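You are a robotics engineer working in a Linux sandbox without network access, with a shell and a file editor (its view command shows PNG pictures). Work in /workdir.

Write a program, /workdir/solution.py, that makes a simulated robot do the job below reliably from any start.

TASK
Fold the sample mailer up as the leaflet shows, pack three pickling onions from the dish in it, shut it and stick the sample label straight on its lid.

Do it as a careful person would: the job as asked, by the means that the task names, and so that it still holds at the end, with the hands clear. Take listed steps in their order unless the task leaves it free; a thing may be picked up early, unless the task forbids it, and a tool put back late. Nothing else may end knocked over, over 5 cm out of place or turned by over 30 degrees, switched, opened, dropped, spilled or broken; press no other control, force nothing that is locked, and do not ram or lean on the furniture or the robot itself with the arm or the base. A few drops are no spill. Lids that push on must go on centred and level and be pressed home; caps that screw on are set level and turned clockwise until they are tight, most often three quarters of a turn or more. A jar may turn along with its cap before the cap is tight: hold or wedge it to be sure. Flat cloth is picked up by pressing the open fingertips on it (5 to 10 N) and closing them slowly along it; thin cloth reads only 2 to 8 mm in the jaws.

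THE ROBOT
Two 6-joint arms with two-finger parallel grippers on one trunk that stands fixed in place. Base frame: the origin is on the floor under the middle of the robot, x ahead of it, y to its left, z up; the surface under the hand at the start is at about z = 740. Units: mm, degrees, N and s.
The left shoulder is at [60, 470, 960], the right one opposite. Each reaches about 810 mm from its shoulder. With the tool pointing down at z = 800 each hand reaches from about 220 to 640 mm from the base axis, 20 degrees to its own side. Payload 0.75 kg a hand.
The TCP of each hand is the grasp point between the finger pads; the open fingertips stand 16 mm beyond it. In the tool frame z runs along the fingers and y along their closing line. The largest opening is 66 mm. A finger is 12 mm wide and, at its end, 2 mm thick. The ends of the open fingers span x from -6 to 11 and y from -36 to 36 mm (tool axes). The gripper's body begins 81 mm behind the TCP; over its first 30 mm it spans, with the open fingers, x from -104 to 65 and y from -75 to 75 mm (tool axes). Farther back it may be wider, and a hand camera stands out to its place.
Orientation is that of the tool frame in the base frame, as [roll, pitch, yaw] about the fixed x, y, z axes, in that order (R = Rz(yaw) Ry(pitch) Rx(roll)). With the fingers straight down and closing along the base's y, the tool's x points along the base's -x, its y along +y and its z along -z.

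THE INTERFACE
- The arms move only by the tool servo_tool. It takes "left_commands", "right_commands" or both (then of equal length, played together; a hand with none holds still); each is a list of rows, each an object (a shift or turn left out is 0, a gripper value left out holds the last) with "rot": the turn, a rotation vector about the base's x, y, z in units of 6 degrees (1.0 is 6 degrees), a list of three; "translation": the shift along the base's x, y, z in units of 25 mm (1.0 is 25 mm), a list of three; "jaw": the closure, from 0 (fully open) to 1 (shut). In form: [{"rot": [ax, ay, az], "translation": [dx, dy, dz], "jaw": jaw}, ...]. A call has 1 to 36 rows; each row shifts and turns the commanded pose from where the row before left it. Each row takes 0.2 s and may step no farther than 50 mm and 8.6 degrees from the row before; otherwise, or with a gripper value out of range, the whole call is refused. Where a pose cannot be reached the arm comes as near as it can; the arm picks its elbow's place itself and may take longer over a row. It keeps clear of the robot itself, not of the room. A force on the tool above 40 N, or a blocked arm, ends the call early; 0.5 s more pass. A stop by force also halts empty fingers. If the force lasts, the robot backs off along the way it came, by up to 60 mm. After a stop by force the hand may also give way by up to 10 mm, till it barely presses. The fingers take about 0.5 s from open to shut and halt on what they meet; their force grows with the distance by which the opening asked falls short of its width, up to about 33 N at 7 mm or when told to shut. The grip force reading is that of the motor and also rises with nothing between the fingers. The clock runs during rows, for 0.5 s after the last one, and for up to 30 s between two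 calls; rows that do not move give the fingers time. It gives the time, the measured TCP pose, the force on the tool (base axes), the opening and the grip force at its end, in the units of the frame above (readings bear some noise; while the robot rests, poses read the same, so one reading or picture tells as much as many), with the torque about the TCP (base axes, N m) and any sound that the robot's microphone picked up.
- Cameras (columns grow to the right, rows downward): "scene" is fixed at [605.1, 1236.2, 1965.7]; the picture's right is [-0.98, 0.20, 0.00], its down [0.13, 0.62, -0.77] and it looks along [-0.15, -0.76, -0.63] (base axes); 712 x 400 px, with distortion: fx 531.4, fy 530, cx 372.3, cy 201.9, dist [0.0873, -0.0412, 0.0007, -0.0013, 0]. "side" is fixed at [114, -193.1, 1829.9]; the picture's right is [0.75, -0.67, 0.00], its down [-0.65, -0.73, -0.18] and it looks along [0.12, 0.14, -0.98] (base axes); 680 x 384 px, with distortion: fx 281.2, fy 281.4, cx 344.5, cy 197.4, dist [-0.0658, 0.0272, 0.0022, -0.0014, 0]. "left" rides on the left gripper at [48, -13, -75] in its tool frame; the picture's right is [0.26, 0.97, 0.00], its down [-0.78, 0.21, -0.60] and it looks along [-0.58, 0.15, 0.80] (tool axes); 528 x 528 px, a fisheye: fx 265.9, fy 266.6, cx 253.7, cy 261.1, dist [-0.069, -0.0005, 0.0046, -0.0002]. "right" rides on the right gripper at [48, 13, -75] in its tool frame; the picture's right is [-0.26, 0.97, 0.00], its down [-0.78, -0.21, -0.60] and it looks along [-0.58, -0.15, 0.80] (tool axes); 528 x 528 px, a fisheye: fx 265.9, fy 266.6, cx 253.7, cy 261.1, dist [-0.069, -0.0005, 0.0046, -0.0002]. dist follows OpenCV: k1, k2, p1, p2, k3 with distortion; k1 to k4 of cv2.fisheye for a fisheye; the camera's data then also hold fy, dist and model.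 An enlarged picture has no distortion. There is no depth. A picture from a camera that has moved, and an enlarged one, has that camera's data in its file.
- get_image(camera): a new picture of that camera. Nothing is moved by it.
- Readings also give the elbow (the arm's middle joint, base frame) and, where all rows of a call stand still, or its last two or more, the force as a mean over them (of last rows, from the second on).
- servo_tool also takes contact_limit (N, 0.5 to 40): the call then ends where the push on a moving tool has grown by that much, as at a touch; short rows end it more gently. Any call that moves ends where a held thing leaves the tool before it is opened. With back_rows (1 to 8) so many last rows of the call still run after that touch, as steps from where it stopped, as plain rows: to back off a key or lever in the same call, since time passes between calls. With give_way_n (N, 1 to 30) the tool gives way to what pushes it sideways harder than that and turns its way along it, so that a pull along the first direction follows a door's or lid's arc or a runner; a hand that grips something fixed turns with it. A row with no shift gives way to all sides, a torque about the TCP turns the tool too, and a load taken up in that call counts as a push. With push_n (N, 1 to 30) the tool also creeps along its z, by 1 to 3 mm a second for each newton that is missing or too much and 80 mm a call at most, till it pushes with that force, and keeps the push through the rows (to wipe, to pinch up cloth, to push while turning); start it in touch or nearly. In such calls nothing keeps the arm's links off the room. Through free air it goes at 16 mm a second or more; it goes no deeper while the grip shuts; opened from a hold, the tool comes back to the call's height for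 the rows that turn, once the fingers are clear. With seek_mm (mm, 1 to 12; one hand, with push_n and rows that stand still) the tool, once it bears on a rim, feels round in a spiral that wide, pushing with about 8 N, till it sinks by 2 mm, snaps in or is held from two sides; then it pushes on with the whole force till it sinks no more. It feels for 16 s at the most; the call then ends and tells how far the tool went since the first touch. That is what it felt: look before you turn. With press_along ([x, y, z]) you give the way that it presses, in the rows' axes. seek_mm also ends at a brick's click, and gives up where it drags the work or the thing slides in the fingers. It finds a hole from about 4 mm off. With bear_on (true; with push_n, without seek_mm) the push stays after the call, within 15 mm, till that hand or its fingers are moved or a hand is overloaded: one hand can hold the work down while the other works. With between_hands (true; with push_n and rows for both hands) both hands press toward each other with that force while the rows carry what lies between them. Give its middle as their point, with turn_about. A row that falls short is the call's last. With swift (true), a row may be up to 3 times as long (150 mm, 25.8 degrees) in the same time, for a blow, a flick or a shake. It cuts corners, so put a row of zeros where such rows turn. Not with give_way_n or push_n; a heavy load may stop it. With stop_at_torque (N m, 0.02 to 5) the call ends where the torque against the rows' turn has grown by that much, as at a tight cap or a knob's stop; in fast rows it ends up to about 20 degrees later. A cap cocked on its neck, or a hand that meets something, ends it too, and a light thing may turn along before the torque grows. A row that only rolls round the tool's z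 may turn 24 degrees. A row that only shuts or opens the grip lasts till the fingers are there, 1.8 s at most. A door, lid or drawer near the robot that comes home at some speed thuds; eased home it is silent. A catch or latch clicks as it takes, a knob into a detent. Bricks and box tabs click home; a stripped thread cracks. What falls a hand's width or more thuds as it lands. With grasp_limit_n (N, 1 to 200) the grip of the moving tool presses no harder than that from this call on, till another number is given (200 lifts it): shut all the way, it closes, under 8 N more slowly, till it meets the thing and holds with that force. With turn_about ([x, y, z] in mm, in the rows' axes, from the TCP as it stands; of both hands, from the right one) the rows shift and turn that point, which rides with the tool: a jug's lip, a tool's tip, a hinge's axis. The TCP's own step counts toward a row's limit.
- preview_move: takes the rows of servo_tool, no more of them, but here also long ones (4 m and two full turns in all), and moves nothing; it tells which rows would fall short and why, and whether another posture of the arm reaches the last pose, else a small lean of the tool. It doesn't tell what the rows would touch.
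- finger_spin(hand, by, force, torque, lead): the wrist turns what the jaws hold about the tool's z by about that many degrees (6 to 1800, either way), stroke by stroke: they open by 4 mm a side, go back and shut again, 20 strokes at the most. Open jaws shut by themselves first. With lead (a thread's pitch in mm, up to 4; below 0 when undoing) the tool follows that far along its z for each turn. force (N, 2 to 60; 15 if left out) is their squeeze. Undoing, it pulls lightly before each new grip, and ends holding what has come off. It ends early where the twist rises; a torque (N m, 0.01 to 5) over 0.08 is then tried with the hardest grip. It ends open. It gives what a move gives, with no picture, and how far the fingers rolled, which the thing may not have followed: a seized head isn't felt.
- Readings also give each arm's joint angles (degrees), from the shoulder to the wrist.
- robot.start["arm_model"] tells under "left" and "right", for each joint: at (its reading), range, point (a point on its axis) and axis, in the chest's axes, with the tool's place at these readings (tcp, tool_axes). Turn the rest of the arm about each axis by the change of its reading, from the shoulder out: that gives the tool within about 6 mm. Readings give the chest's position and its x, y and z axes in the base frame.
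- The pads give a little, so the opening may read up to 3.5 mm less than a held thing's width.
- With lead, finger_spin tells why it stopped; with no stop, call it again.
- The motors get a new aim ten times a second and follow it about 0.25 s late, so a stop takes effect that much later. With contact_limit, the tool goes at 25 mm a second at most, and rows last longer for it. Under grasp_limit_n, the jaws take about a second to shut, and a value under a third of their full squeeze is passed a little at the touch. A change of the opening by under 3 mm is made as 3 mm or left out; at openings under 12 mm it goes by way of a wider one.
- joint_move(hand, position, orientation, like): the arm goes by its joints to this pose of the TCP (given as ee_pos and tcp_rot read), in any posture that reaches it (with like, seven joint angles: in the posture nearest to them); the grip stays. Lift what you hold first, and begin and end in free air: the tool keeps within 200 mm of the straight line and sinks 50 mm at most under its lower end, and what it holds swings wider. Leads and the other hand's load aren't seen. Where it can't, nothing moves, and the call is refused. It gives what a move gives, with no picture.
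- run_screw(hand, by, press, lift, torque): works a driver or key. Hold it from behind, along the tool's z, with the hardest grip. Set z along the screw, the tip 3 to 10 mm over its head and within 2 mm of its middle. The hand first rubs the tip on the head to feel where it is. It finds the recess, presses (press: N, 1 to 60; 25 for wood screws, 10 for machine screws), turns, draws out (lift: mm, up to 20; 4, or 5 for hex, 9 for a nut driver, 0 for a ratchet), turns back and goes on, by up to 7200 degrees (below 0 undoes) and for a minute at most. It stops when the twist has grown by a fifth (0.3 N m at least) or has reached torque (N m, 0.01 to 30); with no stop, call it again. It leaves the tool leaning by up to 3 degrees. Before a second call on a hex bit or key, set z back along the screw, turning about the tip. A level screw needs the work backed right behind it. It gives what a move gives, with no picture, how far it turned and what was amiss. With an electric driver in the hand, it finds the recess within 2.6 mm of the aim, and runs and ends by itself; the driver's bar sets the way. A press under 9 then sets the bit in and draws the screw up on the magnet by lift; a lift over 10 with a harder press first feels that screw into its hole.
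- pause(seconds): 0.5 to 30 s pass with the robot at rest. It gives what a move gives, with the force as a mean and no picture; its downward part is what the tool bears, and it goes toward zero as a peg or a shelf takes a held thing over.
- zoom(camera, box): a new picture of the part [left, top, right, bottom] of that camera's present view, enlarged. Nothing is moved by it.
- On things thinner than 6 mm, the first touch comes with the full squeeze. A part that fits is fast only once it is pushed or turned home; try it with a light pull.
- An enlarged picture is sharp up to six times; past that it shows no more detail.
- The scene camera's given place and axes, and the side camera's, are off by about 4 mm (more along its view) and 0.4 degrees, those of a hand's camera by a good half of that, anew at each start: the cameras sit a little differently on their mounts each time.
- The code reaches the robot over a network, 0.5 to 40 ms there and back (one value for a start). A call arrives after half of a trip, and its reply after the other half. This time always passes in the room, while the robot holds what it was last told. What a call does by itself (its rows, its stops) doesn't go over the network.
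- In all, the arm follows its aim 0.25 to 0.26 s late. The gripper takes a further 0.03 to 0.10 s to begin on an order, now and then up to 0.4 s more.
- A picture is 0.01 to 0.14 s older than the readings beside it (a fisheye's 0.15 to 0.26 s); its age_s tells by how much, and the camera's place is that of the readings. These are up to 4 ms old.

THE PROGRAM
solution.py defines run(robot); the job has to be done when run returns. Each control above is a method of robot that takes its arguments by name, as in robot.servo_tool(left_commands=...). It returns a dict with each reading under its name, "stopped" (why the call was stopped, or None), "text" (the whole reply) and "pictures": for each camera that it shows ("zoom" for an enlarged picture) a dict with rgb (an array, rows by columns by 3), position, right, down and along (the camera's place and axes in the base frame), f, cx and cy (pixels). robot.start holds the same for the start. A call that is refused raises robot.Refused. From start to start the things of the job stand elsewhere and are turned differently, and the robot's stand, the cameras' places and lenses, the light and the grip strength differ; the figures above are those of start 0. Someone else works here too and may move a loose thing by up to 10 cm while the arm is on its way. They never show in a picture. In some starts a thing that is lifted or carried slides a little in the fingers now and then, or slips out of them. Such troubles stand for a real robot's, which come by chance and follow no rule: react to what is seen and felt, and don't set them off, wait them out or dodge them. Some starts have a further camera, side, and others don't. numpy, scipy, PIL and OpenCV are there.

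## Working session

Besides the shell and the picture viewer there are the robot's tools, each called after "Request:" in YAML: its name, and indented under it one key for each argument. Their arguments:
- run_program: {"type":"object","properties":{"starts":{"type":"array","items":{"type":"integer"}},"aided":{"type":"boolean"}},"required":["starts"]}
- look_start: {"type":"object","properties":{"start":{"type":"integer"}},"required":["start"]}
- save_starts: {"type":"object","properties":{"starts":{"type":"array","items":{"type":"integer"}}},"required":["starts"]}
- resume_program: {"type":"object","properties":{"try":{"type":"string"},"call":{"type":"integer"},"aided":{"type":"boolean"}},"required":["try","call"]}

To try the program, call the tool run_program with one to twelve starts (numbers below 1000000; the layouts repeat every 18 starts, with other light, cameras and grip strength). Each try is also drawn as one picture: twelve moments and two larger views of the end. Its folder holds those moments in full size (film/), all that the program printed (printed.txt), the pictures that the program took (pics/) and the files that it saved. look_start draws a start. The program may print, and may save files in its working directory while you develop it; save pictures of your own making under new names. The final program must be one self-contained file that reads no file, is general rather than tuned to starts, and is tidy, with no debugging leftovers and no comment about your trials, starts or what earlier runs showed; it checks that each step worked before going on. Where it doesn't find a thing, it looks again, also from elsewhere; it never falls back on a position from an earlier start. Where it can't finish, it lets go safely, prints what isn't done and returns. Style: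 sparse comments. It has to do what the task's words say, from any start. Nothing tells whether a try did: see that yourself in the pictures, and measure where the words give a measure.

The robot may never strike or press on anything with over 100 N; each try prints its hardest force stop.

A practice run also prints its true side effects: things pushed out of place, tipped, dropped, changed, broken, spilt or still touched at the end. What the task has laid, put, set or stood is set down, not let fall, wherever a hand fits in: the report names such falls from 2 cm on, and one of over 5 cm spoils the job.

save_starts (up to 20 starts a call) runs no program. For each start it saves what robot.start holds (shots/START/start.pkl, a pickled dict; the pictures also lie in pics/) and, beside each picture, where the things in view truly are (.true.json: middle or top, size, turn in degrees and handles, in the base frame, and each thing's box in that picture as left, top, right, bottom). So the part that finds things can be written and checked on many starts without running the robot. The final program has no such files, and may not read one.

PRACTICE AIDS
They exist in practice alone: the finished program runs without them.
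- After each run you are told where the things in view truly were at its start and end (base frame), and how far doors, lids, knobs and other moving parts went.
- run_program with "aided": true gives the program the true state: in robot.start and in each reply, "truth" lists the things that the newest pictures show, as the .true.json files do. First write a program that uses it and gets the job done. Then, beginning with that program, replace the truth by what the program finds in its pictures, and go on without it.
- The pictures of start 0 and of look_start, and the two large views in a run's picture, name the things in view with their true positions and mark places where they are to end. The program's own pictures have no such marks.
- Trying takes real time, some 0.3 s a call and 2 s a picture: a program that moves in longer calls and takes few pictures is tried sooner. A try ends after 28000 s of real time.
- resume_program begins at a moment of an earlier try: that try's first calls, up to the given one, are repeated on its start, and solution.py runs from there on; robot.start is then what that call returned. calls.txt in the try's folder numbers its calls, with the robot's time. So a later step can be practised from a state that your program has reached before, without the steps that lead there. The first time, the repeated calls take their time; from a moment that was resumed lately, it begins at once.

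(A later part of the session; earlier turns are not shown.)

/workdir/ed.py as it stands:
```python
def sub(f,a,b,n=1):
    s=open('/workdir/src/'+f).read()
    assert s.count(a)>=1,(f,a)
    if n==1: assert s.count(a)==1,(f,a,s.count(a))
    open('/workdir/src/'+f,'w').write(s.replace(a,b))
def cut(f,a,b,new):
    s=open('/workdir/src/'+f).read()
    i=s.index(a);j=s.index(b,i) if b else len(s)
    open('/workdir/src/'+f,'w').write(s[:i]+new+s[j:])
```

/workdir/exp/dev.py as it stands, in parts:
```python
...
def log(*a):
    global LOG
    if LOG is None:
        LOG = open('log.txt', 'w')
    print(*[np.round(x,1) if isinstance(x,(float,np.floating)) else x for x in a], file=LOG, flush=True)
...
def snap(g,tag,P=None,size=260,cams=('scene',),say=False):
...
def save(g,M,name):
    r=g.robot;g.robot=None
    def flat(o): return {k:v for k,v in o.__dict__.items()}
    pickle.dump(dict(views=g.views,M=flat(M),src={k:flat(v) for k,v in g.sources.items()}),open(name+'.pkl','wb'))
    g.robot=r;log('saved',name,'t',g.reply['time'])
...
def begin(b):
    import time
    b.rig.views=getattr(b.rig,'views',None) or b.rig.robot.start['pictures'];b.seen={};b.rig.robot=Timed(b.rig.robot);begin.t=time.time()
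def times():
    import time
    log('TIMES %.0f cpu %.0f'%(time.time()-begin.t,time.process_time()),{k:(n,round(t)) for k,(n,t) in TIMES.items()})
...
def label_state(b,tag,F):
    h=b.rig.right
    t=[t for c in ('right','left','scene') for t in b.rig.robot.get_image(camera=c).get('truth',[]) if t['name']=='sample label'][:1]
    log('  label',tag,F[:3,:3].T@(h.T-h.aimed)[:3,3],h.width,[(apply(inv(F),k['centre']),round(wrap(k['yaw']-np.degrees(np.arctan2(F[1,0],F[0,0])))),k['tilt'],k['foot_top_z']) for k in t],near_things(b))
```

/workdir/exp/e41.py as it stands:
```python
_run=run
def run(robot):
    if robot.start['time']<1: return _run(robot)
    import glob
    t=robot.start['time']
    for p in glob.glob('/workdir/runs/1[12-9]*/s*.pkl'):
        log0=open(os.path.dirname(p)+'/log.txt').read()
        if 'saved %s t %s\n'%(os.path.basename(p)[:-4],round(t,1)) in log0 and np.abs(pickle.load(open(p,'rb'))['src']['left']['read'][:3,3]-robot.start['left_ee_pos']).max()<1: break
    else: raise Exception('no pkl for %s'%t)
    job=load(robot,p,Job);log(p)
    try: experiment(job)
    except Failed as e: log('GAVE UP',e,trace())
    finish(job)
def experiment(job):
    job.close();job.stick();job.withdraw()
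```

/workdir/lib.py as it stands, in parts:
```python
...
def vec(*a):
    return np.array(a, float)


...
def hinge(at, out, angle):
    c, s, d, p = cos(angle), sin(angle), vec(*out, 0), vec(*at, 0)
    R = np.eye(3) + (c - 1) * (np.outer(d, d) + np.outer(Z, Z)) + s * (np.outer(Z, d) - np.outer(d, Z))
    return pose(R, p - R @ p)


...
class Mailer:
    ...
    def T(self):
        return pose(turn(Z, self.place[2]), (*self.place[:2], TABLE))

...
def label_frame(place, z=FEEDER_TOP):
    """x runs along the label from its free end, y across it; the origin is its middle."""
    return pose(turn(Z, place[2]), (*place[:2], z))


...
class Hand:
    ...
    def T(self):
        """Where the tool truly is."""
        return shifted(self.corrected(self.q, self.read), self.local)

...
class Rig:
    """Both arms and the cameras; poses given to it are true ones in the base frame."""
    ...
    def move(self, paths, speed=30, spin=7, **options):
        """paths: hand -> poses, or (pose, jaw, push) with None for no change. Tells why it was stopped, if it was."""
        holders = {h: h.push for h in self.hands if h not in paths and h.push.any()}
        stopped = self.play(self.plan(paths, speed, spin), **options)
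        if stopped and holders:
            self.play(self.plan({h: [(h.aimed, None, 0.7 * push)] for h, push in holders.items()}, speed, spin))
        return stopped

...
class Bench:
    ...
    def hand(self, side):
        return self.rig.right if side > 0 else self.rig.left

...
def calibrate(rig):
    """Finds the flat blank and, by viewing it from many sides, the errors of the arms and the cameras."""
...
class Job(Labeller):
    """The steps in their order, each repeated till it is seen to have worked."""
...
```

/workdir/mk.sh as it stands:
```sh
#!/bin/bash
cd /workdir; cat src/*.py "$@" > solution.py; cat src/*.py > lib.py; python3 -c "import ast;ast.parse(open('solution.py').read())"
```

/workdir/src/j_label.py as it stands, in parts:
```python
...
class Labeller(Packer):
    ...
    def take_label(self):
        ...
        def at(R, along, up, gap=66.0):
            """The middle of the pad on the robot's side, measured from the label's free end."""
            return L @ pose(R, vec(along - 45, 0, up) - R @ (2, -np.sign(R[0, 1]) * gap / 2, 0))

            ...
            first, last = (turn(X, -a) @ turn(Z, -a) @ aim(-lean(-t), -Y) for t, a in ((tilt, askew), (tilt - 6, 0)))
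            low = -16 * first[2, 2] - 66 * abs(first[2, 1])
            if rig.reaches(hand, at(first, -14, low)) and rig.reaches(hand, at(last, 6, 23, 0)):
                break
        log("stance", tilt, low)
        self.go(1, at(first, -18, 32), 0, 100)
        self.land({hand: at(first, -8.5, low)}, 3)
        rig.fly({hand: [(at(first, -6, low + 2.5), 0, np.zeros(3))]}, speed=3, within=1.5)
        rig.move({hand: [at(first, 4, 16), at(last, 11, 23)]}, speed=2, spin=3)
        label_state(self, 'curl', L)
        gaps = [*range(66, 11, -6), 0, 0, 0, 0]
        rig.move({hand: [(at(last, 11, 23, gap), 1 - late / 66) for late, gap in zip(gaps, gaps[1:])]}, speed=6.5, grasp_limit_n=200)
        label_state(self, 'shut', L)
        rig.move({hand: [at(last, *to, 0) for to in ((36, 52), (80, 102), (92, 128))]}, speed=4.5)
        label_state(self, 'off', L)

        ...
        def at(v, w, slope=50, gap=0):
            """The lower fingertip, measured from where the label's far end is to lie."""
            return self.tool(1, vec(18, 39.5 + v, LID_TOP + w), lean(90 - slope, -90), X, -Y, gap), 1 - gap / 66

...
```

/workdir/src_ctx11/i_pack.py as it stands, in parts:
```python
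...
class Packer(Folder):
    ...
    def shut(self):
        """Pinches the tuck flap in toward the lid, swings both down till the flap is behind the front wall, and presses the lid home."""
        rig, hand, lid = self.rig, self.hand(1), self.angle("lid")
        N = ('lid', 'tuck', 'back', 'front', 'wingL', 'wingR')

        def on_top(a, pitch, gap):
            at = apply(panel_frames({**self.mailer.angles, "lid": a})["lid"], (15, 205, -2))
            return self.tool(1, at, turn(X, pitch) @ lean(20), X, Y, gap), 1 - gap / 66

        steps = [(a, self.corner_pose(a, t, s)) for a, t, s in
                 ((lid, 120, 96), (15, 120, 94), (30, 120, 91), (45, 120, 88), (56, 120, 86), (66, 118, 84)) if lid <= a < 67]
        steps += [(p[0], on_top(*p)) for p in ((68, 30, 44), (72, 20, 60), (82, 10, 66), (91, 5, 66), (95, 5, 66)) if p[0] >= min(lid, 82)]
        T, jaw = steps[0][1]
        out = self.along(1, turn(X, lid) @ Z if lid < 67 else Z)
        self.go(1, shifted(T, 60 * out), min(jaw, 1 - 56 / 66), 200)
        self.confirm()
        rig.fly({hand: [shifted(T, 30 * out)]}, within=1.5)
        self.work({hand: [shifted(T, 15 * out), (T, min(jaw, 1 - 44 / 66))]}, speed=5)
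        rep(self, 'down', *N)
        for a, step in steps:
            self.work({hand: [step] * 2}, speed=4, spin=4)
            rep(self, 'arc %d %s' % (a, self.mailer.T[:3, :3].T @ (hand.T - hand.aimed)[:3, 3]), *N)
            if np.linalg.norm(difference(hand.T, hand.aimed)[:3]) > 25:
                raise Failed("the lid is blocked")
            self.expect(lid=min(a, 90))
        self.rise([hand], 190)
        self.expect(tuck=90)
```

```bash
cd /workdir && python3 -c "
from PIL import Image
a=Image.open('runs/130_start124/snap/001_shut_scene.png');b=Image.open('runs/130_start124/snap/002_shut_right.png')
im=Image.new('RGB',(a.width+b.width,max(a.height,b.height)));im.paste(a,(0,0));im.paste(b,(a.width,0));im.save('v/a.png')"; tail -12 runs/130_start124/calls.txt
```

```text
54 54.4 s get_image
55 54.4 s get_image
56 54.4 s zoom
57 54.6 s get_image
58 56.3 s pause
59 56.3 s get_image
60 56.3 s get_image
61 56.4 s get_image
62 63.1 s servo_tool
63 63.1 s get_image
64 63.1 s get_image
65 63.2 s get_image
```

View /workdir/v/a.png

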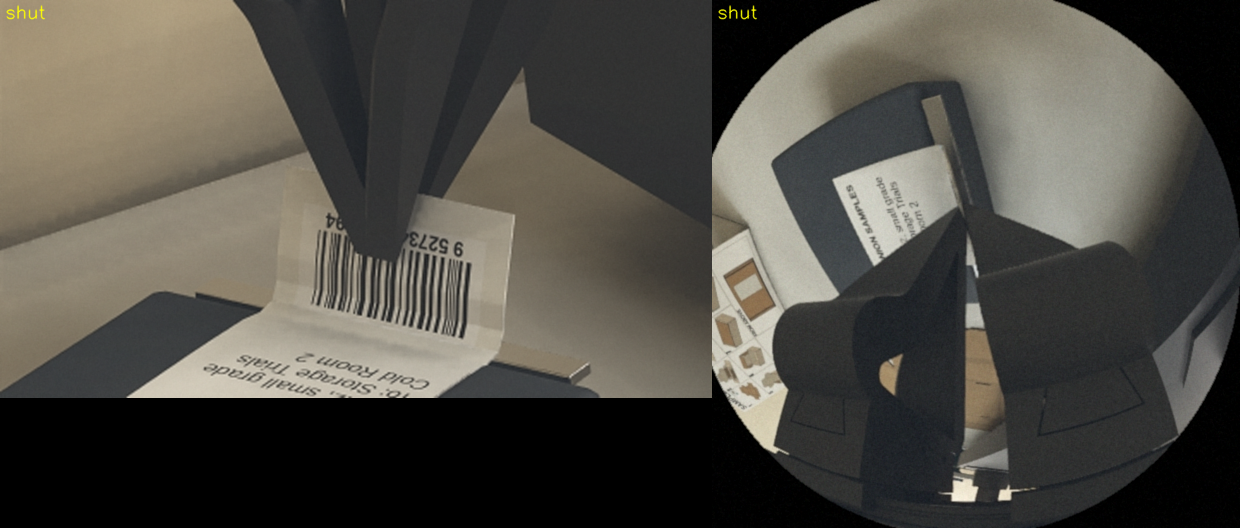

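```bash
cd /workdir && python3 - <<'E'
from ed import *
cut('j_label.py',"        rig.move({hand: [at(first, 4, 16)","        label_state(self, 'shut', L)",'''        rig.move({hand: [at(first, 4, 16), at(last, 12, 24)]}, speed=2, spin=3)
        label_state(self, 'curl', L)
        gaps = [*range(66, 11, -6), 0, 0, 0, 0]
        steps = [(at(last, 15 - gap / 22, np.interp(gap, (12, 48), (30, 24)), gap), 1 - late / 66) for late, gap in zip(gaps, gaps[1:])]
        rig.move({hand: steps}, speed=6.5, grasp_limit_n=200)
''')
sub('i_pack.py','''((lid, 120, 96), (15, 120, 94), (30, 120, 91), (45, 120, 88), (56, 120, 86), (66, 118, 84)) if lid <= a < 67]''',
 '''((lid, 118, 96), (15, 120, 94), (30, 122, 91), (45, 128, 88), (54, 136, 86), (60, 138, 85), (66, 134, 84)) if lid <= a < 67]''')
E
cat > exp/e42.py <<'E'
def run(robot):
    rig=Rig(robot);job=Job(rig,None);begin(job)
    job.mailer=calibrate(rig);hand=rig.right
    job.take_label()
    times()
E
./mk.sh exp/dev.py exp/e42.py
```

```text
(no output)
```

Request:
run_program:
  starts: [124,108,121]
  aided: true

```text
start 124: the program ran to its end; ended at 61 s after 59 calls; force stops 0; side effects: ship label is still touched; picture: runs/131_start124/film.png
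truly, at the start (base frame, mm): sample mailer middle [251.0, -28.0, 741.0], turned -77.0 degrees; pickling onion middle [300.0, 266.0, 763.0], turned 99.0 degrees; sample mailer inside top [255.0, -27.0, 743.0], turned -77.0 degrees; pickling onion middle [374.0, 282.0, 765.0], turned 99.0 degrees; pickling onion middle [450.0, 288.0, 764.0], turned 99.0 degrees; sample label middle [319.0, -439.0, 815.0], turned -66.0 degrees; dish middle [375.0, 277.0, 749.0], turned 99.0 degrees; sample mailer back wall middle [338.0, -7.0, 741.0], turned to -0.0 degrees (shut 90.0, open 0.0); sample mailer right outer wall middle [281.0, -155.0, 741.0], turned to -0.0 degrees (shut 90.0, open 0.0); sample mailer right back ear middle [364.0, -124.0, 741.0], turned to 0.0 degrees (shut 90.0, open 0.0); sample mailer front wall middle [165.0, -49.0, 741.0], turned to 0.0 degrees (shut 90.0, open 0.0); sample mailer left lid wing middle [397.0, 121.0, 741.0], turned to 0.0 degrees (shut 90.0, open 0.0); sample mailer right wall top middle [290.0, -190.0, 741.0], turned to 0.0 degrees (shut 90.0, open 0.0); sample mailer right front ear middle [194.0, -165.0, 741.0], turned to -0.0 degrees (shut 90.0, open 0.0); sample mailer right inner wall middle [298.0, -225.0, 741.0], turned to 0.0 degrees (shut 90.0, open 0.0); sample mailer lid middle [422.0, 13.0, 741.0], turned to -0.0 degrees (shut 90.0, open 0.0)
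truly, at the end (base frame, mm): sample mailer middle [251.0, -28.0, 741.0], turned -77.0 degrees; pickling onion middle [300.0, 266.0, 763.0], turned 99.0 degrees; sample mailer inside top [255.0, -27.0, 743.0], turned -77.0 degrees; pickling onion middle [374.0, 282.0, 765.0], turned 99.0 degrees; pickling onion middle [450.0, 288.0, 764.0], turned 99.0 degrees; sample label middle [370.0, -416.0, 895.0], turned -66.0 degrees; label feeder middle [354.0, -424.0, 777.0], turned -66.0 degrees; dish middle [375.0, 277.0, 749.0], turned 99.0 degrees; sample mailer right inner wall middle [298.0, -225.0, 741.0], turned to 0.0 degrees (shut 90.0, open 0.0); sample mailer right wall top middle [290.0, -190.0, 741.0], turned to 0.0 degrees (shut 90.0, open 0.0); sample mailer left inner wall middle [204.0, 169.0, 741.0], turned to 0.0 degrees (shut 90.0, open 0.0); sample mailer left lid wing middle [397.0, 121.0, 741.0], turned to 0.0 degrees (shut 90.0, open 0.0); sample mailer left back ear middle [308.0, 109.0, 741.0], turned to 0.0 degrees (shut 90.0, open 0.0); sample mailer left wall top middle [212.0, 134.0, 741.0], turned to 0.0 degrees (shut 90.0, open 0.0); sample mailer right outer wall middle [281.0, -155.0, 741.0], turned to -0.0 degrees (shut 90.0, open 0.0); sample mailer left outer wall middle [220.0, 99.0, 741.0], turned to -0.0 degrees (shut 90.0, open 0.0)
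truly, parts that move: sample mailer back wall turns from 90 (shut) to 0 (open) degrees: -0 at the start, -0 to -0 on the way, -0 at the end; sample mailer right outer wall turns from 90 (shut) to 0 (open) degrees: -0 at the start, -0 to -0 on the way, -0 at the end; sample mailer right back ear turns from 90 (shut) to 0 (open) degrees: 0 at the start, 0 to 0 on the way, 0 at the end; sample mailer front wall turns from 90 (shut) to 0 (open) degrees: 0 at the start, 0 to 0 on the way, 0 at the end; sample mailer left lid wing turns from 90 (shut) to 0 (open) degrees: 0 at the start, 0 to 0 on the way, 0 at the end; sample mailer right wall top turns from 90 (shut) to 0 (open) degrees: 0 at the start, 0 to 0 on the way, 0 at the end; sample mailer right front ear turns from 90 (shut) to 0 (open) degrees: -0 at the start, -0 to -0 on the way, -0 at the end; sample mailer right inner wall turns from 90 (shut) to 0 (open) degrees: 0 at the start, 0 to 0 on the way, 0 at the end

start 108: the program ran to its end; ended at 63 s after 60 calls; force stops 0; side effects: ship label is still touched; picture: runs/131_start108/film.png
truly, at the start (base frame, mm): sample mailer middle [288.0, 24.0, 741.0], turned -59.0 degrees; pickling onion middle [442.0, 295.0, 763.0], turned -97.0 degrees; sample mailer inside top [292.0, 27.0, 743.0], turned -59.0 degrees; pickling onion middle [291.0, 313.0, 764.0], turned -97.0 degrees; pickling onion middle [366.0, 299.0, 765.0], turned -97.0 degrees; sample label middle [315.0, -438.0, 815.0], turned -63.0 degrees; sample mailer right outer wall middle [356.0, -88.0, 741.0], turned to -0.0 degrees (shut 90.0, open 0.0); sample mailer right wall top middle [374.0, -119.0, 741.0], turned to 0.0 degrees (shut 90.0, open 0.0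); sample mailer right back ear middle [425.0, -33.0, 741.0], turned to 0.0 degrees (shut 90.0, open 0.0); sample mailer right front ear middle [275.0, -124.0, 741.0], turned to -0.0 degrees (shut 90.0, open 0.0); sample mailer right inner wall middle [392.0, -149.0, 741.0], turned to 0.0 degrees (shut 90.0, open 0.0); sample mailer back wall middle [365.0, 70.0, 741.0], turned to -0.0 degrees (shut 90.0, open 0.0); sample mailer front wall middle [212.0, -21.0, 741.0], turned to 0.0 degrees (shut 90.0, open 0.0); sample mailer left lid wing middle [382.0, 211.0, 741.0], turned to 0.0 degrees (shut 90.0, open 0.0); dish middle [366.0, 304.0, 749.0], turned -97.0 degrees; sample mailer left back ear middle [301.0, 172.0, 741.0], turned to 0.0 degrees (shut 90.0, open 0.0)
truly, at the end (base frame, mm): sample mailer middle [288.0, 24.0, 741.0], turned -59.0 degrees; pickling onion middle [442.0, 295.0, 763.0], turned -97.0 degrees; sample mailer inside top [292.0, 27.0, 743.0], turned -59.0 degrees; pickling onion middle [291.0, 313.0, 764.0], turned -97.0 degrees; pickling onion middle [366.0, 299.0, 765.0], turned -97.0 degrees; sample label middle [362.0, -413.0, 905.0], turned -62.0 degrees; label feeder middle [349.0, -420.0, 777.0], turned -63.0 degrees; dish middle [366.0, 304.0, 749.0], turned -97.0 degrees; sample mailer left lid wing middle [382.0, 211.0, 741.0], turned to 0.0 degrees (shut 90.0, open 0.0); sample mailer left back ear middle [301.0, 172.0, 741.0], turned to 0.0 degrees (shut 90.0, open 0.0); sample mailer left inner wall middle [184.0, 198.0, 741.0], turned to 0.0 degrees (shut 90.0, open 0.0); sample mailer left wall top middle [202.0, 167.0, 741.0], turned to 0.0 degrees (shut 90.0, open 0.0); sample mailer left outer wall middle [221.0,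 137.0, 741.0], turned to -0.0 degrees (shut 90.0, open 0.0); sample mailer right inner wall middle [392.0, -149.0, 741.0], turned to 0.0 degrees (shut 90.0, open 0.0); sample mailer lid middle [439.0, 115.0, 741.0], turned to -0.0 degrees (shut 90.0, open 0.0); sample mailer tuck flap middle [511.0, 159.0, 741.0], turned to -0.0 degrees (shut 90.0, open 0.0)
truly, parts that move: sample mailer right outer wall turns from 90 (shut) to 0 (open) degrees: -0 at the start, -0 to -0 on the way, -0 at the end; sample mailer right wall top turns from 90 (shut) to 0 (open) degrees: 0 at the start, 0 to 0 on the way, 0 at the end; sample mailer right back ear turns from 90 (shut) to 0 (open) degrees: 0 at the start, 0 to 0 on the way, 0 at the end; sample mailer right front ear turns from 90 (shut) to 0 (open) degrees: -0 at the start, -0 to -0 on the way, -0 at the end; sample mailer right inner wall turns from 90 (shut) to 0 (open) degrees: 0 at the start, 0 to 0 on the way, 0 at the end; sample mailer back wall turns from 90 (shut) to 0 (open) degrees: -0 at the start, -0 to -0 on the way, -0 at the end; sample mailer front wall turns from 90 (shut) to 0 (open) degrees: 0 at the start, 0 to 0 on the way, 0 at the end; sample mailer left lid wing turns from 90 (shut) to 0 (open) degrees: 0 at the start, 0 to 0 on the way, 0 at the end

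start 121: the program ran to its end; ended at 68 s after 66 calls; force stops 0; side effects: ship label is still touched; picture: runs/131_start121/film.png
truly, at the start (base frame, mm): sample mailer middle [324.0, -72.0, 741.0], turned -81.0 degrees; pickling onion middle [346.0, 261.0, 765.0], turned -86.0 degrees; sample mailer inside top [328.0, -72.0, 743.0], turned -81.0 degrees; pickling onion middle [271.0, 261.0, 764.0], turned -86.0 degrees; pickling onion middle [422.0, 270.0, 763.0], turned -86.0 degrees; sample label middle [254.0, -446.0, 815.0], turned -94.0 degrees; sample mailer front wall middle [236.0, -87.0, 741.0], turned to 0.0 degrees (shut 90.0, open 0.0); sample mailer right front ear middle [257.0, -205.0, 741.0], turned to -0.0 degrees (shut 90.0, open 0.0); sample mailer left front ear middle [218.0, 32.0, 741.0], turned to -0.0 degrees (shut 90.0, open 0.0); sample mailer left inner wall middle [291.0, 127.0, 741.0], turned to 0.0 degrees (shut 90.0, open 0.0); sample mailer right outer wall middle [345.0, -202.0, 741.0], turned to -0.0 degrees (shut 90.0, open 0.0); sample mailer back wall middle [412.0, -58.0, 741.0], turned to -0.0 degrees (shut 90.0, open 0.0); dish middle [346.0, 265.0, 749.0], turned -86.0 degrees; sample mailer left outer wall middle [302.0, 57.0, 741.0], turned to -0.0 degrees (shut 90.0, open 0.0); sample mailer left wall top middle [297.0, 92.0, 741.0], turned to 0.0 degrees (shut 90.0, open 0.0); sample mailer right wall top middle [351.0, -237.0, 741.0], turned to 0.0 degrees (shut 90.0, open 0.0)
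truly, at the end (base frame, mm): sample mailer middle [324.0, -72.0, 741.0], turned -81.0 degrees; pickling onion middle [346.0, 261.0, 765.0], turned -86.0 degrees; sample mailer inside top [328.0, -72.0, 743.0], turned -81.0 degrees; pickling onion middle [271.0, 261.0, 764.0], turned -86.0 degrees; pickling onion middle [422.0, 270.0, 763.0], turned -86.0 degrees; sample label middle [298.0, -449.0, 903.0], turned -95.0 degrees; label feeder middle [291.0, -449.0, 777.0], turned -94.0 degrees; dish middle [346.0, 265.0, 749.0], turned -86.0 degrees; sample mailer right inner wall middle [357.0, -272.0, 741.0], turned to 0.0 degrees (shut 90.0, open 0.0); sample mailer right wall top middle [351.0, -237.0, 741.0], turned to 0.0 degrees (shut 90.0, open 0.0); sample mailer right front ear middle [257.0, -205.0, 741.0], turned to -0.0 degrees (shut 90.0, open 0.0); sample mailer left inner wall middle [291.0, 127.0, 741.0], turned to 0.0 degrees (shut 90.0, open 0.0); sample mailer right outer wall middle [345.0, -202.0, 741.0], turned to -0.0 degrees (shut 90.0, open 0.0); sample mailer left wall top middle [297.0, 92.0, 741.0], turned to 0.0 degrees (shut 90.0, open 0.0); sample mailer right back ear middle [430.0, -177.0, 741.0], turned to 0.0 degrees (shut 90.0, open 0.0); sample mailer left outer wall middle [302.0, 57.0, 741.0], turned to -0.0 degrees (shut 90.0, open 0.0)
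truly, parts that move: sample mailer front wall turns from 90 (shut) to 0 (open) degrees: 0 at the start, 0 to 0 on the way, 0 at the end; sample mailer right front ear turns from 90 (shut) to 0 (open) degrees: -0 at the start, -0 to -0 on the way, -0 at the end; sample mailer left front ear turns from 90 (shut) to 0 (open) degrees: -0 at the start, -0 to -0 on the way, -0 at the end; sample mailer left inner wall turns from 90 (shut) to 0 (open) degrees: 0 at the start, 0 to 0 on the way, 0 at the end; sample mailer right outer wall turns from 90 (shut) to 0 (open) degrees: -0 at the start, -0 to -0 on the way, -0 at the end; sample mailer back wall turns from 90 (shut) to 0 (open) degrees: -0 at the start, -0 to -0 on the way, -0 at the end; sample mailer left outer wall turns from 90 (shut) to 0 (open) degrees: -0 at the start, -0 to -0 on the way, -0 at the end; sample mailer left wall top turns from 90 (shut) to 0 (open) degrees: 0 at the start, 0 to 0 on the way, 0 at the end
```

```bash
cd /workdir && for s in 124 108 121; do grep "  label\|SHORT\|STOP" runs/131_start$s/log.txt | cut -c1-270 | sed 's/array//g'; done; ./mk.sh exp/dev.py exp/e41.py
```

```text
  label curl [-0.9 -0.4  0.5] 66.0 [(([-0.4,  4.4, 12. ]), -90, 0, [815.0, 839.0])] 
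  label shut [ 5.5 -0.2  3.5] 0.6 [(([ 5. ,  4.1, 15. ]), -90, 0, [815.0, 845.0])] 
  label off [ 0.1 -0.7 -0.1] 0.3 [(([50.1,  4.4, 80. ]), -90, 81, [851.0, 939.0])] 
  label curl [-2.4 -0.5 -0.6] 66.1 [(([ 7.4, -4.5, 11. ]), -90, 0, [815.0, 838.0])] 
  label shut [ 2.7 -1.3  1.8] 0.3 [(([ 7.4, -4.5, 19. ]), -90, 16, [815.0, 853.0])] 
  label off [-0.8 -0.6  0.2] 0.3 [(([56.1, -3.8, 90. ]), -89, 81, [861.0, 950.0])] 
  label curl [-0.8 -0.9  0.1] 66.0 [(([ 4.6,  0.2, 12. ]), -90, 0, [815.0, 839.0])] 
  label shut [-1.3  1.3  1.1] 0.0 [(([-3.6,  2.7, 18. ]), -91, 12, [815.0, 851.0])] 
  label off [-0.7 -0.7 -0.8] 0.0 [(([43.6,  0.9, 88. ]), -91, 93, [858.0, 948.0])] 
```

```bash
cd /workdir && cat > exp/e42.py <<'E'
def run(robot):
    rig=Rig(robot);job=Job(rig,None);begin(job)
    job.mailer=calibrate(rig);hand=rig.right
    old=rig.move
    def move(paths,**k):
        if k.get('speed')==6.5:
            L=label_frame(vec(326,-441,24))
            for i in (4,6,7,8,9,10,12):
                old({hand:paths[hand][move.i:i]},**k);move.i=i
                label_state(job,'row%d'%i,L);log(hand.force,(hand.goal-hand.q).round(1),rig.reply['right_grasp_force'])
                snap(rig,'r%d'%i,hand.T[:3,3]-12*Z,60,('scene',))
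        else: return old(paths,**k)
    move.i=0;rig.move=move
    job.take_label()
    times()
E
./mk.sh exp/dev.py exp/e42.py
```

```text
(no output)
```

Request:
run_program:
  starts: [124]
  aided: true

```text
start 124: the program ran to its end; ended at 66 s after 94 calls; force stops 0; side effects: ship label is still touched; picture: runs/132_start124/film.png
truly, at the start (base frame, mm): sample mailer middle [251.0, -28.0, 741.0], turned -77.0 degrees; pickling onion middle [300.0, 266.0, 763.0], turned 99.0 degrees; sample mailer inside top [255.0, -27.0, 743.0], turned -77.0 degrees; pickling onion middle [374.0, 282.0, 765.0], turned 99.0 degrees; pickling onion middle [450.0, 288.0, 764.0], turned 99.0 degrees; sample label middle [319.0, -439.0, 815.0], turned -66.0 degrees; dish middle [375.0, 277.0, 749.0], turned 99.0 degrees; sample mailer back wall middle [338.0, -7.0, 741.0], turned to -0.0 degrees (shut 90.0, open 0.0); sample mailer right outer wall middle [281.0, -155.0, 741.0], turned to -0.0 degrees (shut 90.0, open 0.0); sample mailer right back ear middle [364.0, -124.0, 741.0], turned to 0.0 degrees (shut 90.0, open 0.0); sample mailer front wall middle [165.0, -49.0, 741.0], turned to 0.0 degrees (shut 90.0, open 0.0); sample mailer left lid wing middle [397.0, 121.0, 741.0], turned to 0.0 degrees (shut 90.0, open 0.0); sample mailer right wall top middle [290.0, -190.0, 741.0], turned to 0.0 degrees (shut 90.0, open 0.0); sample mailer right front ear middle [194.0, -165.0, 741.0], turned to -0.0 degrees (shut 90.0, open 0.0); sample mailer right inner wall middle [298.0, -225.0, 741.0], turned to 0.0 degrees (shut 90.0, open 0.0); sample mailer lid middle [422.0, 13.0, 741.0], turned to -0.0 degrees (shut 90.0, open 0.0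)
truly, at the end (base frame, mm): sample mailer middle [251.0, -28.0, 741.0], turned -77.0 degrees; pickling onion middle [300.0, 266.0, 763.0], turned 99.0 degrees; sample mailer inside top [255.0, -27.0, 743.0], turned -77.0 degrees; pickling onion middle [374.0, 282.0, 765.0], turned 99.0 degrees; pickling onion middle [450.0, 288.0, 764.0], turned 99.0 degrees; sample label middle [369.0, -416.0, 895.0], turned -66.0 degrees; label feeder middle [354.0, -424.0, 777.0], turned -66.0 degrees; dish middle [375.0, 277.0, 749.0], turned 99.0 degrees; sample mailer right inner wall middle [298.0, -225.0, 741.0], turned to 0.0 degrees (shut 90.0, open 0.0); sample mailer right wall top middle [290.0, -190.0, 741.0], turned to 0.0 degrees (shut 90.0, open 0.0); sample mailer left inner wall middle [204.0, 169.0, 741.0], turned to 0.0 degrees (shut 90.0, open 0.0); sample mailer left lid wing middle [397.0, 121.0, 741.0], turned to 0.0 degrees (shut 90.0, open 0.0); sample mailer left back ear middle [308.0, 109.0, 741.0], turned to 0.0 degrees (shut 90.0, open 0.0); sample mailer left wall top middle [212.0, 134.0, 741.0], turned to 0.0 degrees (shut 90.0, open 0.0); sample mailer right outer wall middle [281.0, -155.0, 741.0], turned to -0.0 degrees (shut 90.0, open 0.0); sample mailer left outer wall middle [220.0, 99.0, 741.0], turned to -0.0 degrees (shut 90.0, open 0.0)
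truly, parts that move: sample mailer back wall turns from 90 (shut) to 0 (open) degrees: -0 at the start, -0 to -0 on the way, -0 at the end; sample mailer right outer wall turns from 90 (shut) to 0 (open) degrees: -0 at the start, -0 to -0 on the way, -0 at the end; sample mailer right back ear turns from 90 (shut) to 0 (open) degrees: 0 at the start, 0 to 0 on the way, 0 at the end; sample mailer front wall turns from 90 (shut) to 0 (open) degrees: 0 at the start, 0 to 0 on the way, 0 at the end; sample mailer left lid wing turns from 90 (shut) to 0 (open) degrees: 0 at the start, 0 to 0 on the way, 0 at the end; sample mailer right wall top turns from 90 (shut) to 0 (open) degrees: 0 at the start, 0 to 0 on the way, 0 at the end; sample mailer right front ear turns from 90 (shut) to 0 (open) degrees: -0 at the start, -0 to -0 on the way, -0 at the end; sample mailer right inner wall turns from 90 (shut) to 0 (open) degrees: 0 at the start, 0 to 0 on the way, 0 at the end
```

```bash
cd /workdir && grep -A1 "  label" runs/132_start124/log.txt | cut -c1-270 | sed 's/array//g'; python3 -c "
from PIL import Image;import glob
f=sorted(glob.glob('runs/132_start124/snap/*'))[1:]
im=Image.new('RGB',(1500,560))
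for i,p in enumerate(f): im.paste(Image.open(p).resize((500,280)),(i%3*500,i//3*280))
im.save('v/a.png')"
```

```text
  label curl [-3.  -0.8  0.2] 66.0 [(([-1.8,  4.9, 12. ]), -90, 0, [815.0, 838.0])] 
  label row4 [ 0.4 -0.9  1.2] 48.4 [(([-0.2,  4.5, 12. ]), -90, 0, [815.0, 838.0])] 
[ 7.2  1.1 -3.7] [ 0.1  0.1  0.2 -0.  -0.4  0.2] 0.0
  label row6 [0.3 0.6 0.7] 35.6 [(([-0.2,  4.5, 12. ]), -90, 0, [815.0, 839.0])] 
[ 7.   1.7 -4. ] [-0.1  0.1  0.1 -0.1 -0.2 -0.4] 0.0
  label row7 [ 0.2 -0.5  0.6] 29.4 [(([-0.2,  4.5, 12. ]), -90, 0, [815.0, 840.0])] 
[ 7.3  1.7 -4. ] [ 0.   0.   0.1 -0.  -0.3 -0.1] 0.0
  label row8 [0.9 0.4 1. ] 23.6 [(([ 0.7,  4.1, 13. ]), -90, 0, [815.0, 841.0])] 
[ 6.4  1.6 -3.5] [-0.2  0.   0.3  0.  -0.3 -0.3] 0.3
  label row9 [0.1 0.9 0.8] 17.7 [(([ 0.7,  4.1, 13. ]), -90, 0, [815.0, 840.0])] 
[ 7.1  0.8 -3.6] [-0.2  0.1  0.1  0.1 -0.4 -0.2] 0.0
  label row10 [0.8 0.2 1.3] 11.5 [(([-0.2,  4.5, 12. ]), -90, 0, [815.0, 840.0])] 
[ 7.4  0.3 -1.6] [-0.2  0.3  0.1  0.1 -0.2 -0.4] 0.0
  label row12 [ 5.7 -0.1  4.1] 0.6 [(([ 5.2,  4.3, 15. ]), -90, 0, [815.0, 845.0])] 
[ 7.3  2.8 -1.5] [-0.5  0.6  0.3 -0.3  0.4 -0.1] 20.7
  label shut [ 5.7 -0.1  4.1] 0.6 [(([ 4.5,  4.2, 15. ]), -90, 0, [815.0, 845.0])] 
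  label off [-0.1 -0.1  0.8] 0.3 [(([48.8,  5.1, 80. ]), -90, 81, [851.0, 939.0])] 
TIMES 83 cpu 10 {'servo_tool': (31, 37), 'get_image': (50, 31), 'zoom': (11, 5), 'preview_move': (2, 0)}
```

View /workdir/v/a.png

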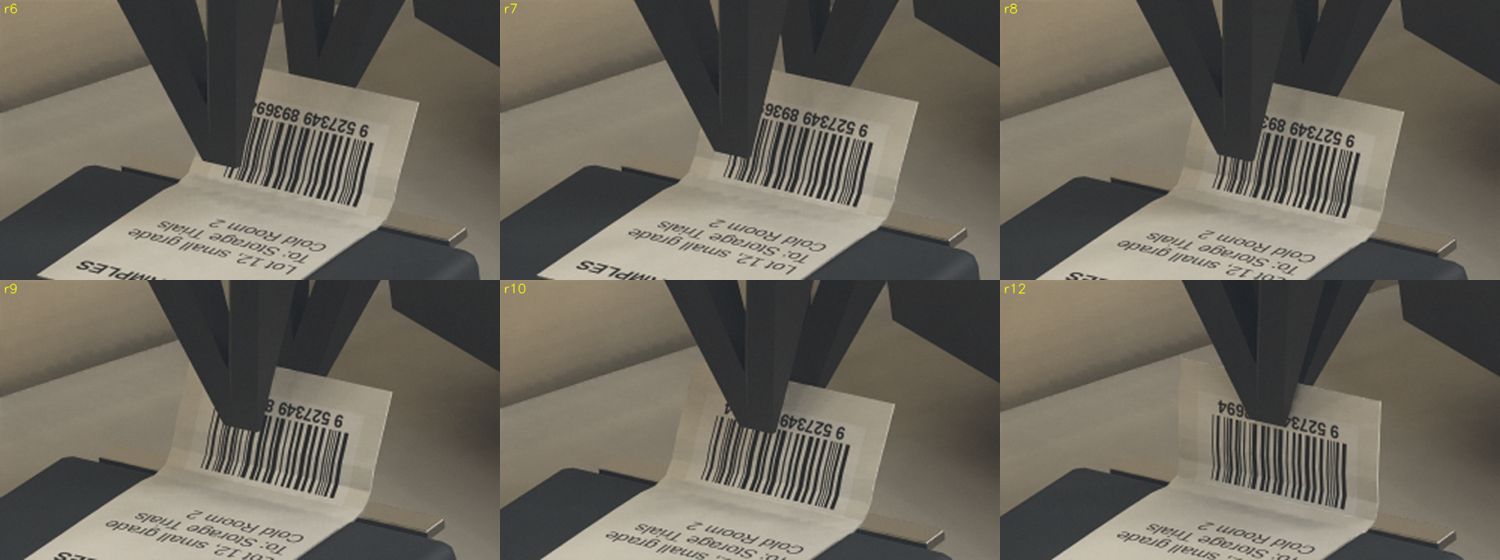

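```bash
cd /workdir && python3 - <<'E'
from ed import *
sub('j_label.py',"at(last, 15 - gap / 22, np.interp(gap, (12, 48), (30, 24)), gap)","at(last, max(12, 20 - gap / 3), 26, gap)")
sub('j_label.py',"free=69","free=65")
E
./mk.sh exp/dev.py exp/e41.py
```

```text
(no output)
```

Request:
run_program:
  starts: [118,119,121,123,112,124,127,128,129,132,133,138]
  aided: true

```text
start 118: the program ran to its end; ended at 1234 s after 980 calls; force stops 0; side effects: none; picture: runs/133_start118/film.png
truly, at the start (base frame, mm): sample mailer middle [266.0, 9.0, 741.0], turned -54.0 degrees; pickling onion middle [441.0, 388.0, 763.0], turned -84.0 degrees; sample mailer inside top [269.0, 11.0, 743.0], turned -54.0 degrees; pickling onion middle [365.0, 375.0, 765.0], turned -84.0 degrees; pickling onion middle [290.0, 372.0, 764.0], turned -84.0 degrees; sample label middle [277.0, -361.0, 815.0], turned -92.0 degrees; dish middle [365.0, 380.0, 749.0], turned -84.0 degrees; sample mailer right outer wall middle [342.0, -98.0, 741.0], turned to -0.0 degrees (shut 90.0, open 0.0); sample mailer right back ear middle [407.0, -38.0, 741.0], turned to 0.0 degrees (shut 90.0, open 0.0); sample mailer right wall top middle [363.0, -127.0, 741.0], turned to 0.0 degrees (shut 90.0, open 0.0); sample mailer left lid wing middle [345.0, 202.0, 741.0], turned to 0.0 degrees (shut 90.0, open 0.0); sample mailer back wall middle [338.0, 61.0, 741.0], turned to -0.0 degrees (shut 90.0, open 0.0); sample mailer right inner wall middle [383.0, -156.0, 741.0], turned to 0.0 degrees (shut 90.0, open 0.0); sample mailer right front ear middle [264.0, -140.0, 741.0], turned to -0.0 degrees (shut 90.0, open 0.0); sample mailer right lid wing middle [474.0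, 21.0, 741.0], turned to 0.0 degrees (shut 90.0, open 0.0); sample mailer front wall middle [193.0, -43.0, 741.0], turned to 0.0 degrees (shut 90.0, open 0.0)
truly, at the end (base frame, mm): sample mailer middle [395.0, -27.0, 741.0], turned -83.0 degrees; pickling onion middle [406.0, 32.0, 763.0], turned -173.0 degrees; sample mailer inside top [399.0, -26.0, 743.0], turned -83.0 degrees; pickling onion middle [415.0, -73.0, 764.0], turned -173.0 degrees; pickling onion middle [378.0, -26.0, 762.0], turned -173.0 degrees; sample label middle [398.0, -47.0, 806.0], turned -83.0 degrees; sample mailer left wall top middle [383.0, 68.0, 806.0], turned to 91.4 degrees (shut 90.0, open 0.0); sample mailer right wall top middle [407.0, -121.0, 806.0], turned to 93.8 degrees (shut 90.0, open 0.0); sample mailer left outer wall middle [383.0, 71.0, 774.0], turned to 89.6 degrees (shut 90.0, open 0.0); sample mailer right outer wall middle [408.0, -125.0, 774.0], turned to 89.6 degrees (shut 90.0, open 0.0); sample mailer left lid wing middle [386.0, 59.0, 780.0], turned to 92.5 degrees (shut 90.0, open 0.0); sample mailer left inner wall middle [384.0, 64.0, 774.0], turned to 87.9 degrees (shut 90.0, open 0.0); sample mailer right front ear middle [376.0, -125.0, 773.0], turned to 89.5 degrees (shut 90.0, open 0.0); sample mailer right inner wall middle [407.0, -117.0, 774.0], turned to 85.5 degrees (shut 90.0, open 0.0); sample mailer right lid wing middle [407.0, -108.0, 781.0], turned to 103.0 degrees (shut 90.0, open 0.0); sample mailer left front ear middle [352.0, 64.0, 773.0], turned to 89.5 degrees (shut 90.0, open 0.0)
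truly, parts that move: sample mailer right outer wall turns from 90 (shut) to 0 (open) degrees: -0 at the start, -0.6 to 90.4 on the way, 89.6 at the end; sample mailer right back ear turns from 90 (shut) to 0 (open) degrees: 0 at the start, -41.1 to 160.3 on the way, 89.5 at the end; sample mailer right wall top turns from 90 (shut) to 0 (open) degrees: 0 at the start, 0 to 98.1 on the way, 93.8 at the end; sample mailer left lid wing turns from 90 (shut) to 0 (open) degrees: 0 at the start, 0 to 172 on the way, 92.5 at the end; sample mailer back wall turns from 90 (shut) to 0 (open) degrees: -0 at the start, -0 to 104.3 on the way, 91.2 at the end; sample mailer right inner wall turns from 90 (shut) to 0 (open) degrees: 0 at the start, 0 to 110.8 on the way, 85.5 at the end; sample mailer right front ear turns from 90 (shut) to 0 (open) degrees: -0 at the start, -49.5 to 163.2 on the way, 89.5 at the end; sample mailer right lid wing turns from 90 (shut) to 0 (open) degrees: 0 at the start, -6.6 to 172 on the way, 103 at the end

start 119: the program ran to its end; ended at 1284 s after 1036 calls; force stops 0; side effects: none; picture: runs/133_start119/film.png
truly, at the start (base frame, mm): sample mailer middle [288.0, 25.0, 741.0], turned -72.0 degrees; pickling onion middle [439.0, 284.0, 763.0], turned -105.0 degrees; sample mailer inside top [292.0, 27.0, 743.0], turned -72.0 degrees; pickling onion middle [293.0, 324.0, 764.0], turned -105.0 degrees; pickling onion middle [364.0, 299.0, 765.0], turned -105.0 degrees; sample label middle [257.0, -368.0, 815.0], turned -108.0 degrees; sample mailer right outer wall middle [329.0, -99.0, 741.0], turned to -0.0 degrees (shut 90.0, open 0.0); sample mailer right front ear middle [242.0, -116.0, 741.0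], turned to -0.0 degrees (shut 90.0, open 0.0); sample mailer front wall middle [204.0, -2.0, 741.0], turned to 0.0 degrees (shut 90.0, open 0.0); sample mailer right wall top middle [340.0, -133.0, 741.0], turned to 0.0 degrees (shut 90.0, open 0.0); dish middle [366.0, 304.0, 749.0], turned -105.0 degrees; sample mailer right back ear middle [409.0, -62.0, 741.0], turned to 0.0 degrees (shut 90.0, open 0.0); sample mailer right inner wall middle [351.0, -167.0, 741.0], turned to 0.0 degrees (shut 90.0, open 0.0); sample mailer back wall middle [373.0, 53.0, 741.0], turned to -0.0 degrees (shut 90.0, open 0.0); sample mailer left lid wing middle [421.0, 186.0, 741.0], turned to 0.0 degrees (shut 90.0, open 0.0); sample mailer left back ear middle [334.0, 167.0, 741.0], turned to 0.0 degrees (shut 90.0, open 0.0)
truly, at the end (base frame, mm): sample mailer middle [384.0, -35.0, 741.0], turned -84.0 degrees; pickling onion middle [395.0, 21.0, 762.0], turned -173.0 degrees; sample mailer inside top [388.0, -35.0, 743.0], turned -84.0 degrees; pickling onion middle [408.0, -89.0, 764.0], turned -173.0 degrees; pickling onion middle [371.0, -36.0, 763.0], turned -173.0 degrees; sample label middle [386.0, -56.0, 806.0], turned -84.0 degrees; sample mailer left wall top middle [373.0, 59.0, 806.0], turned to 92.4 degrees (shut 90.0, open 0.0); sample mailer right wall top middle [394.0, -130.0, 806.0], turned to 93.5 degrees (shut 90.0, open 0.0); sample mailer left outer wall middle [373.0, 63.0, 774.0], turned to 89.6 degrees (shut 90.0, open 0.0); sample mailer left lid wing middle [375.0, 51.0, 780.0], turned to 91.2 degrees (shut 90.0, open 0.0); sample mailer left inner wall middle [374.0, 56.0, 774.0], turned to 87.0 degrees (shut 90.0, open 0.0); sample mailer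 right outer wall middle [395.0, -133.0, 774.0], turned to 89.6 degrees (shut 90.0, open 0.0); sample mailer right front ear middle [363.0, -133.0, 773.0], turned to 89.5 degrees (shut 90.0, open 0.0); sample mailer right inner wall middle [394.0, -126.0, 774.0], turned to 85.8 degrees (shut 90.0, open 0.0); sample mailer right lid wing middle [394.0, -117.0, 781.0], turned to 101.5 degrees (shut 90.0, open 0.0); label feeder middle [293.0, -380.0, 777.0], turned -108.0 degrees
truly, parts that move: sample mailer right outer wall turns from 90 (shut) to 0 (open) degrees: -0 at the start, -0.6 to 90.4 on the way, 89.6 at the end; sample mailer right front ear turns from 90 (shut) to 0 (open) degrees: -0 at the start, -50.5 to 163.1 on the way, 89.5 at the end; sample mailer front wall turns from 90 (shut) to 0 (open) degrees: 0 at the start, 0 to 154.6 on the way, 89.2 at the end; sample mailer right wall top turns from 90 (shut) to 0 (open) degrees: 0 at the start, 0 to 99.3 on the way, 93.5 at the end; sample mailer right back ear turns from 90 (shut) to 0 (open) degrees: 0 at the start, -41.2 to 161.3 on the way, 89.5 at the end; sample mailer right inner wall turns from 90 (shut) to 0 (open) degrees: 0 at the start, 0 to 109.3 on the way, 85.8 at the end; sample mailer back wall turns from 90 (shut) to 0 (open) degrees: -0 at the start, -0 to 103.8 on the way, 91.2 at the end; sample mailer left lid wing turns from 90 (shut) to 0 (open) degrees: 0 at the start, 0 to 172 on the way, 91.2 at the end

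start 121: the program ran to its end; ended at 1726 s after 1434 calls; force stops 0; side effects: none; picture: runs/133_start121/film.png
truly, at the start (base frame, mm): sample mailer middle [324.0, -72.0, 741.0], turned -81.0 degrees; pickling onion middle [346.0, 261.0, 765.0], turned -86.0 degrees; sample mailer inside top [328.0, -72.0, 743.0], turned -81.0 degrees; pickling onion middle [271.0, 261.0, 764.0], turned -86.0 degrees; pickling onion middle [422.0, 270.0, 763.0], turned -86.0 degrees; sample label middle [254.0, -446.0, 815.0], turned -94.0 degrees; sample mailer front wall middle [236.0, -87.0, 741.0], turned to 0.0 degrees (shut 90.0, open 0.0); sample mailer right front ear middle [257.0, -205.0, 741.0], turned to -0.0 degrees (shut 90.0, open 0.0); sample mailer left front ear middle [218.0, 32.0, 741.0], turned to -0.0 degrees (shut 90.0, open 0.0); sample mailer left inner wall middle [291.0, 127.0, 741.0], turned to 0.0 degrees (shut 90.0, open 0.0); sample mailer right outer wall middle [345.0, -202.0, 741.0], turned to -0.0 degrees (shut 90.0, open 0.0); sample mailer back wall middle [412.0, -58.0, 741.0], turned to -0.0 degrees (shut 90.0, open 0.0); dish middle [346.0, 265.0, 749.0], turned -86.0 degrees; sample mailer left outer wall middle [302.0, 57.0, 741.0], turned to -0.0 degrees (shut 90.0, open 0.0); sample mailer left wall top middle [297.0, 92.0, 741.0], turned to 0.0 degrees (shut 90.0, open 0.0); sample mailer right wall top middle [351.0, -237.0, 741.0], turned to 0.0 degrees (shut 90.0, open 0.0)
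truly, at the end (base frame, mm): sample mailer middle [374.0, -36.0, 741.0], turned -91.0 degrees; pickling onion middle [372.0, 23.0, 763.0], turned -180.0 degrees; sample mailer inside top [378.0, -36.0, 743.0], turned -91.0 degrees; pickling onion middle [351.0, -87.0, 759.0], turned -78.0 degrees; pickling onion middle [345.0, -26.0, 761.0], turned 110.0 degrees; sample label middle [254.0, -446.0, 815.0], turned -94.0 degrees; sample mailer left wall top middle [374.0, 60.0, 807.0], turned to 87.1 degrees (shut 90.0, open 0.0); sample mailer left outer wall middle [374.0, 63.0, 774.0], turned to 89.6 degrees (shut 90.0, open 0.0); dish middle [346.0, 266.0, 749.0], turned -86.0 degrees; sample mailer left inner wall middle [374.0, 56.0, 775.0], turned to 92.3 degrees (shut 90.0, open 0.0); sample mailer left lid wing middle [376.0, 50.0, 780.0], turned to 92.5 degrees (shut 90.0, open 0.0); sample mailer right wall top middle [373.0, -131.0, 806.0], turned to 93.2 degrees (shut 90.0, open 0.0); sample mailer right outer wall middle [373.0, -134.0, 774.0], turned to 89.6 degrees (shut 90.0, open 0.0); sample mailer right lid wing middle [374.0, -120.0, 780.0], turned to 95.8 degrees (shut 90.0, open 0.0); sample mailer right inner wall middle [373.0, -127.0, 774.0], turned to 86.2 degrees (shut 90.0, open 0.0); sample mailer lid middle [374.0, -36.0, 804.0], turned to 91.3 degrees (shut 90.0, open 0.0)
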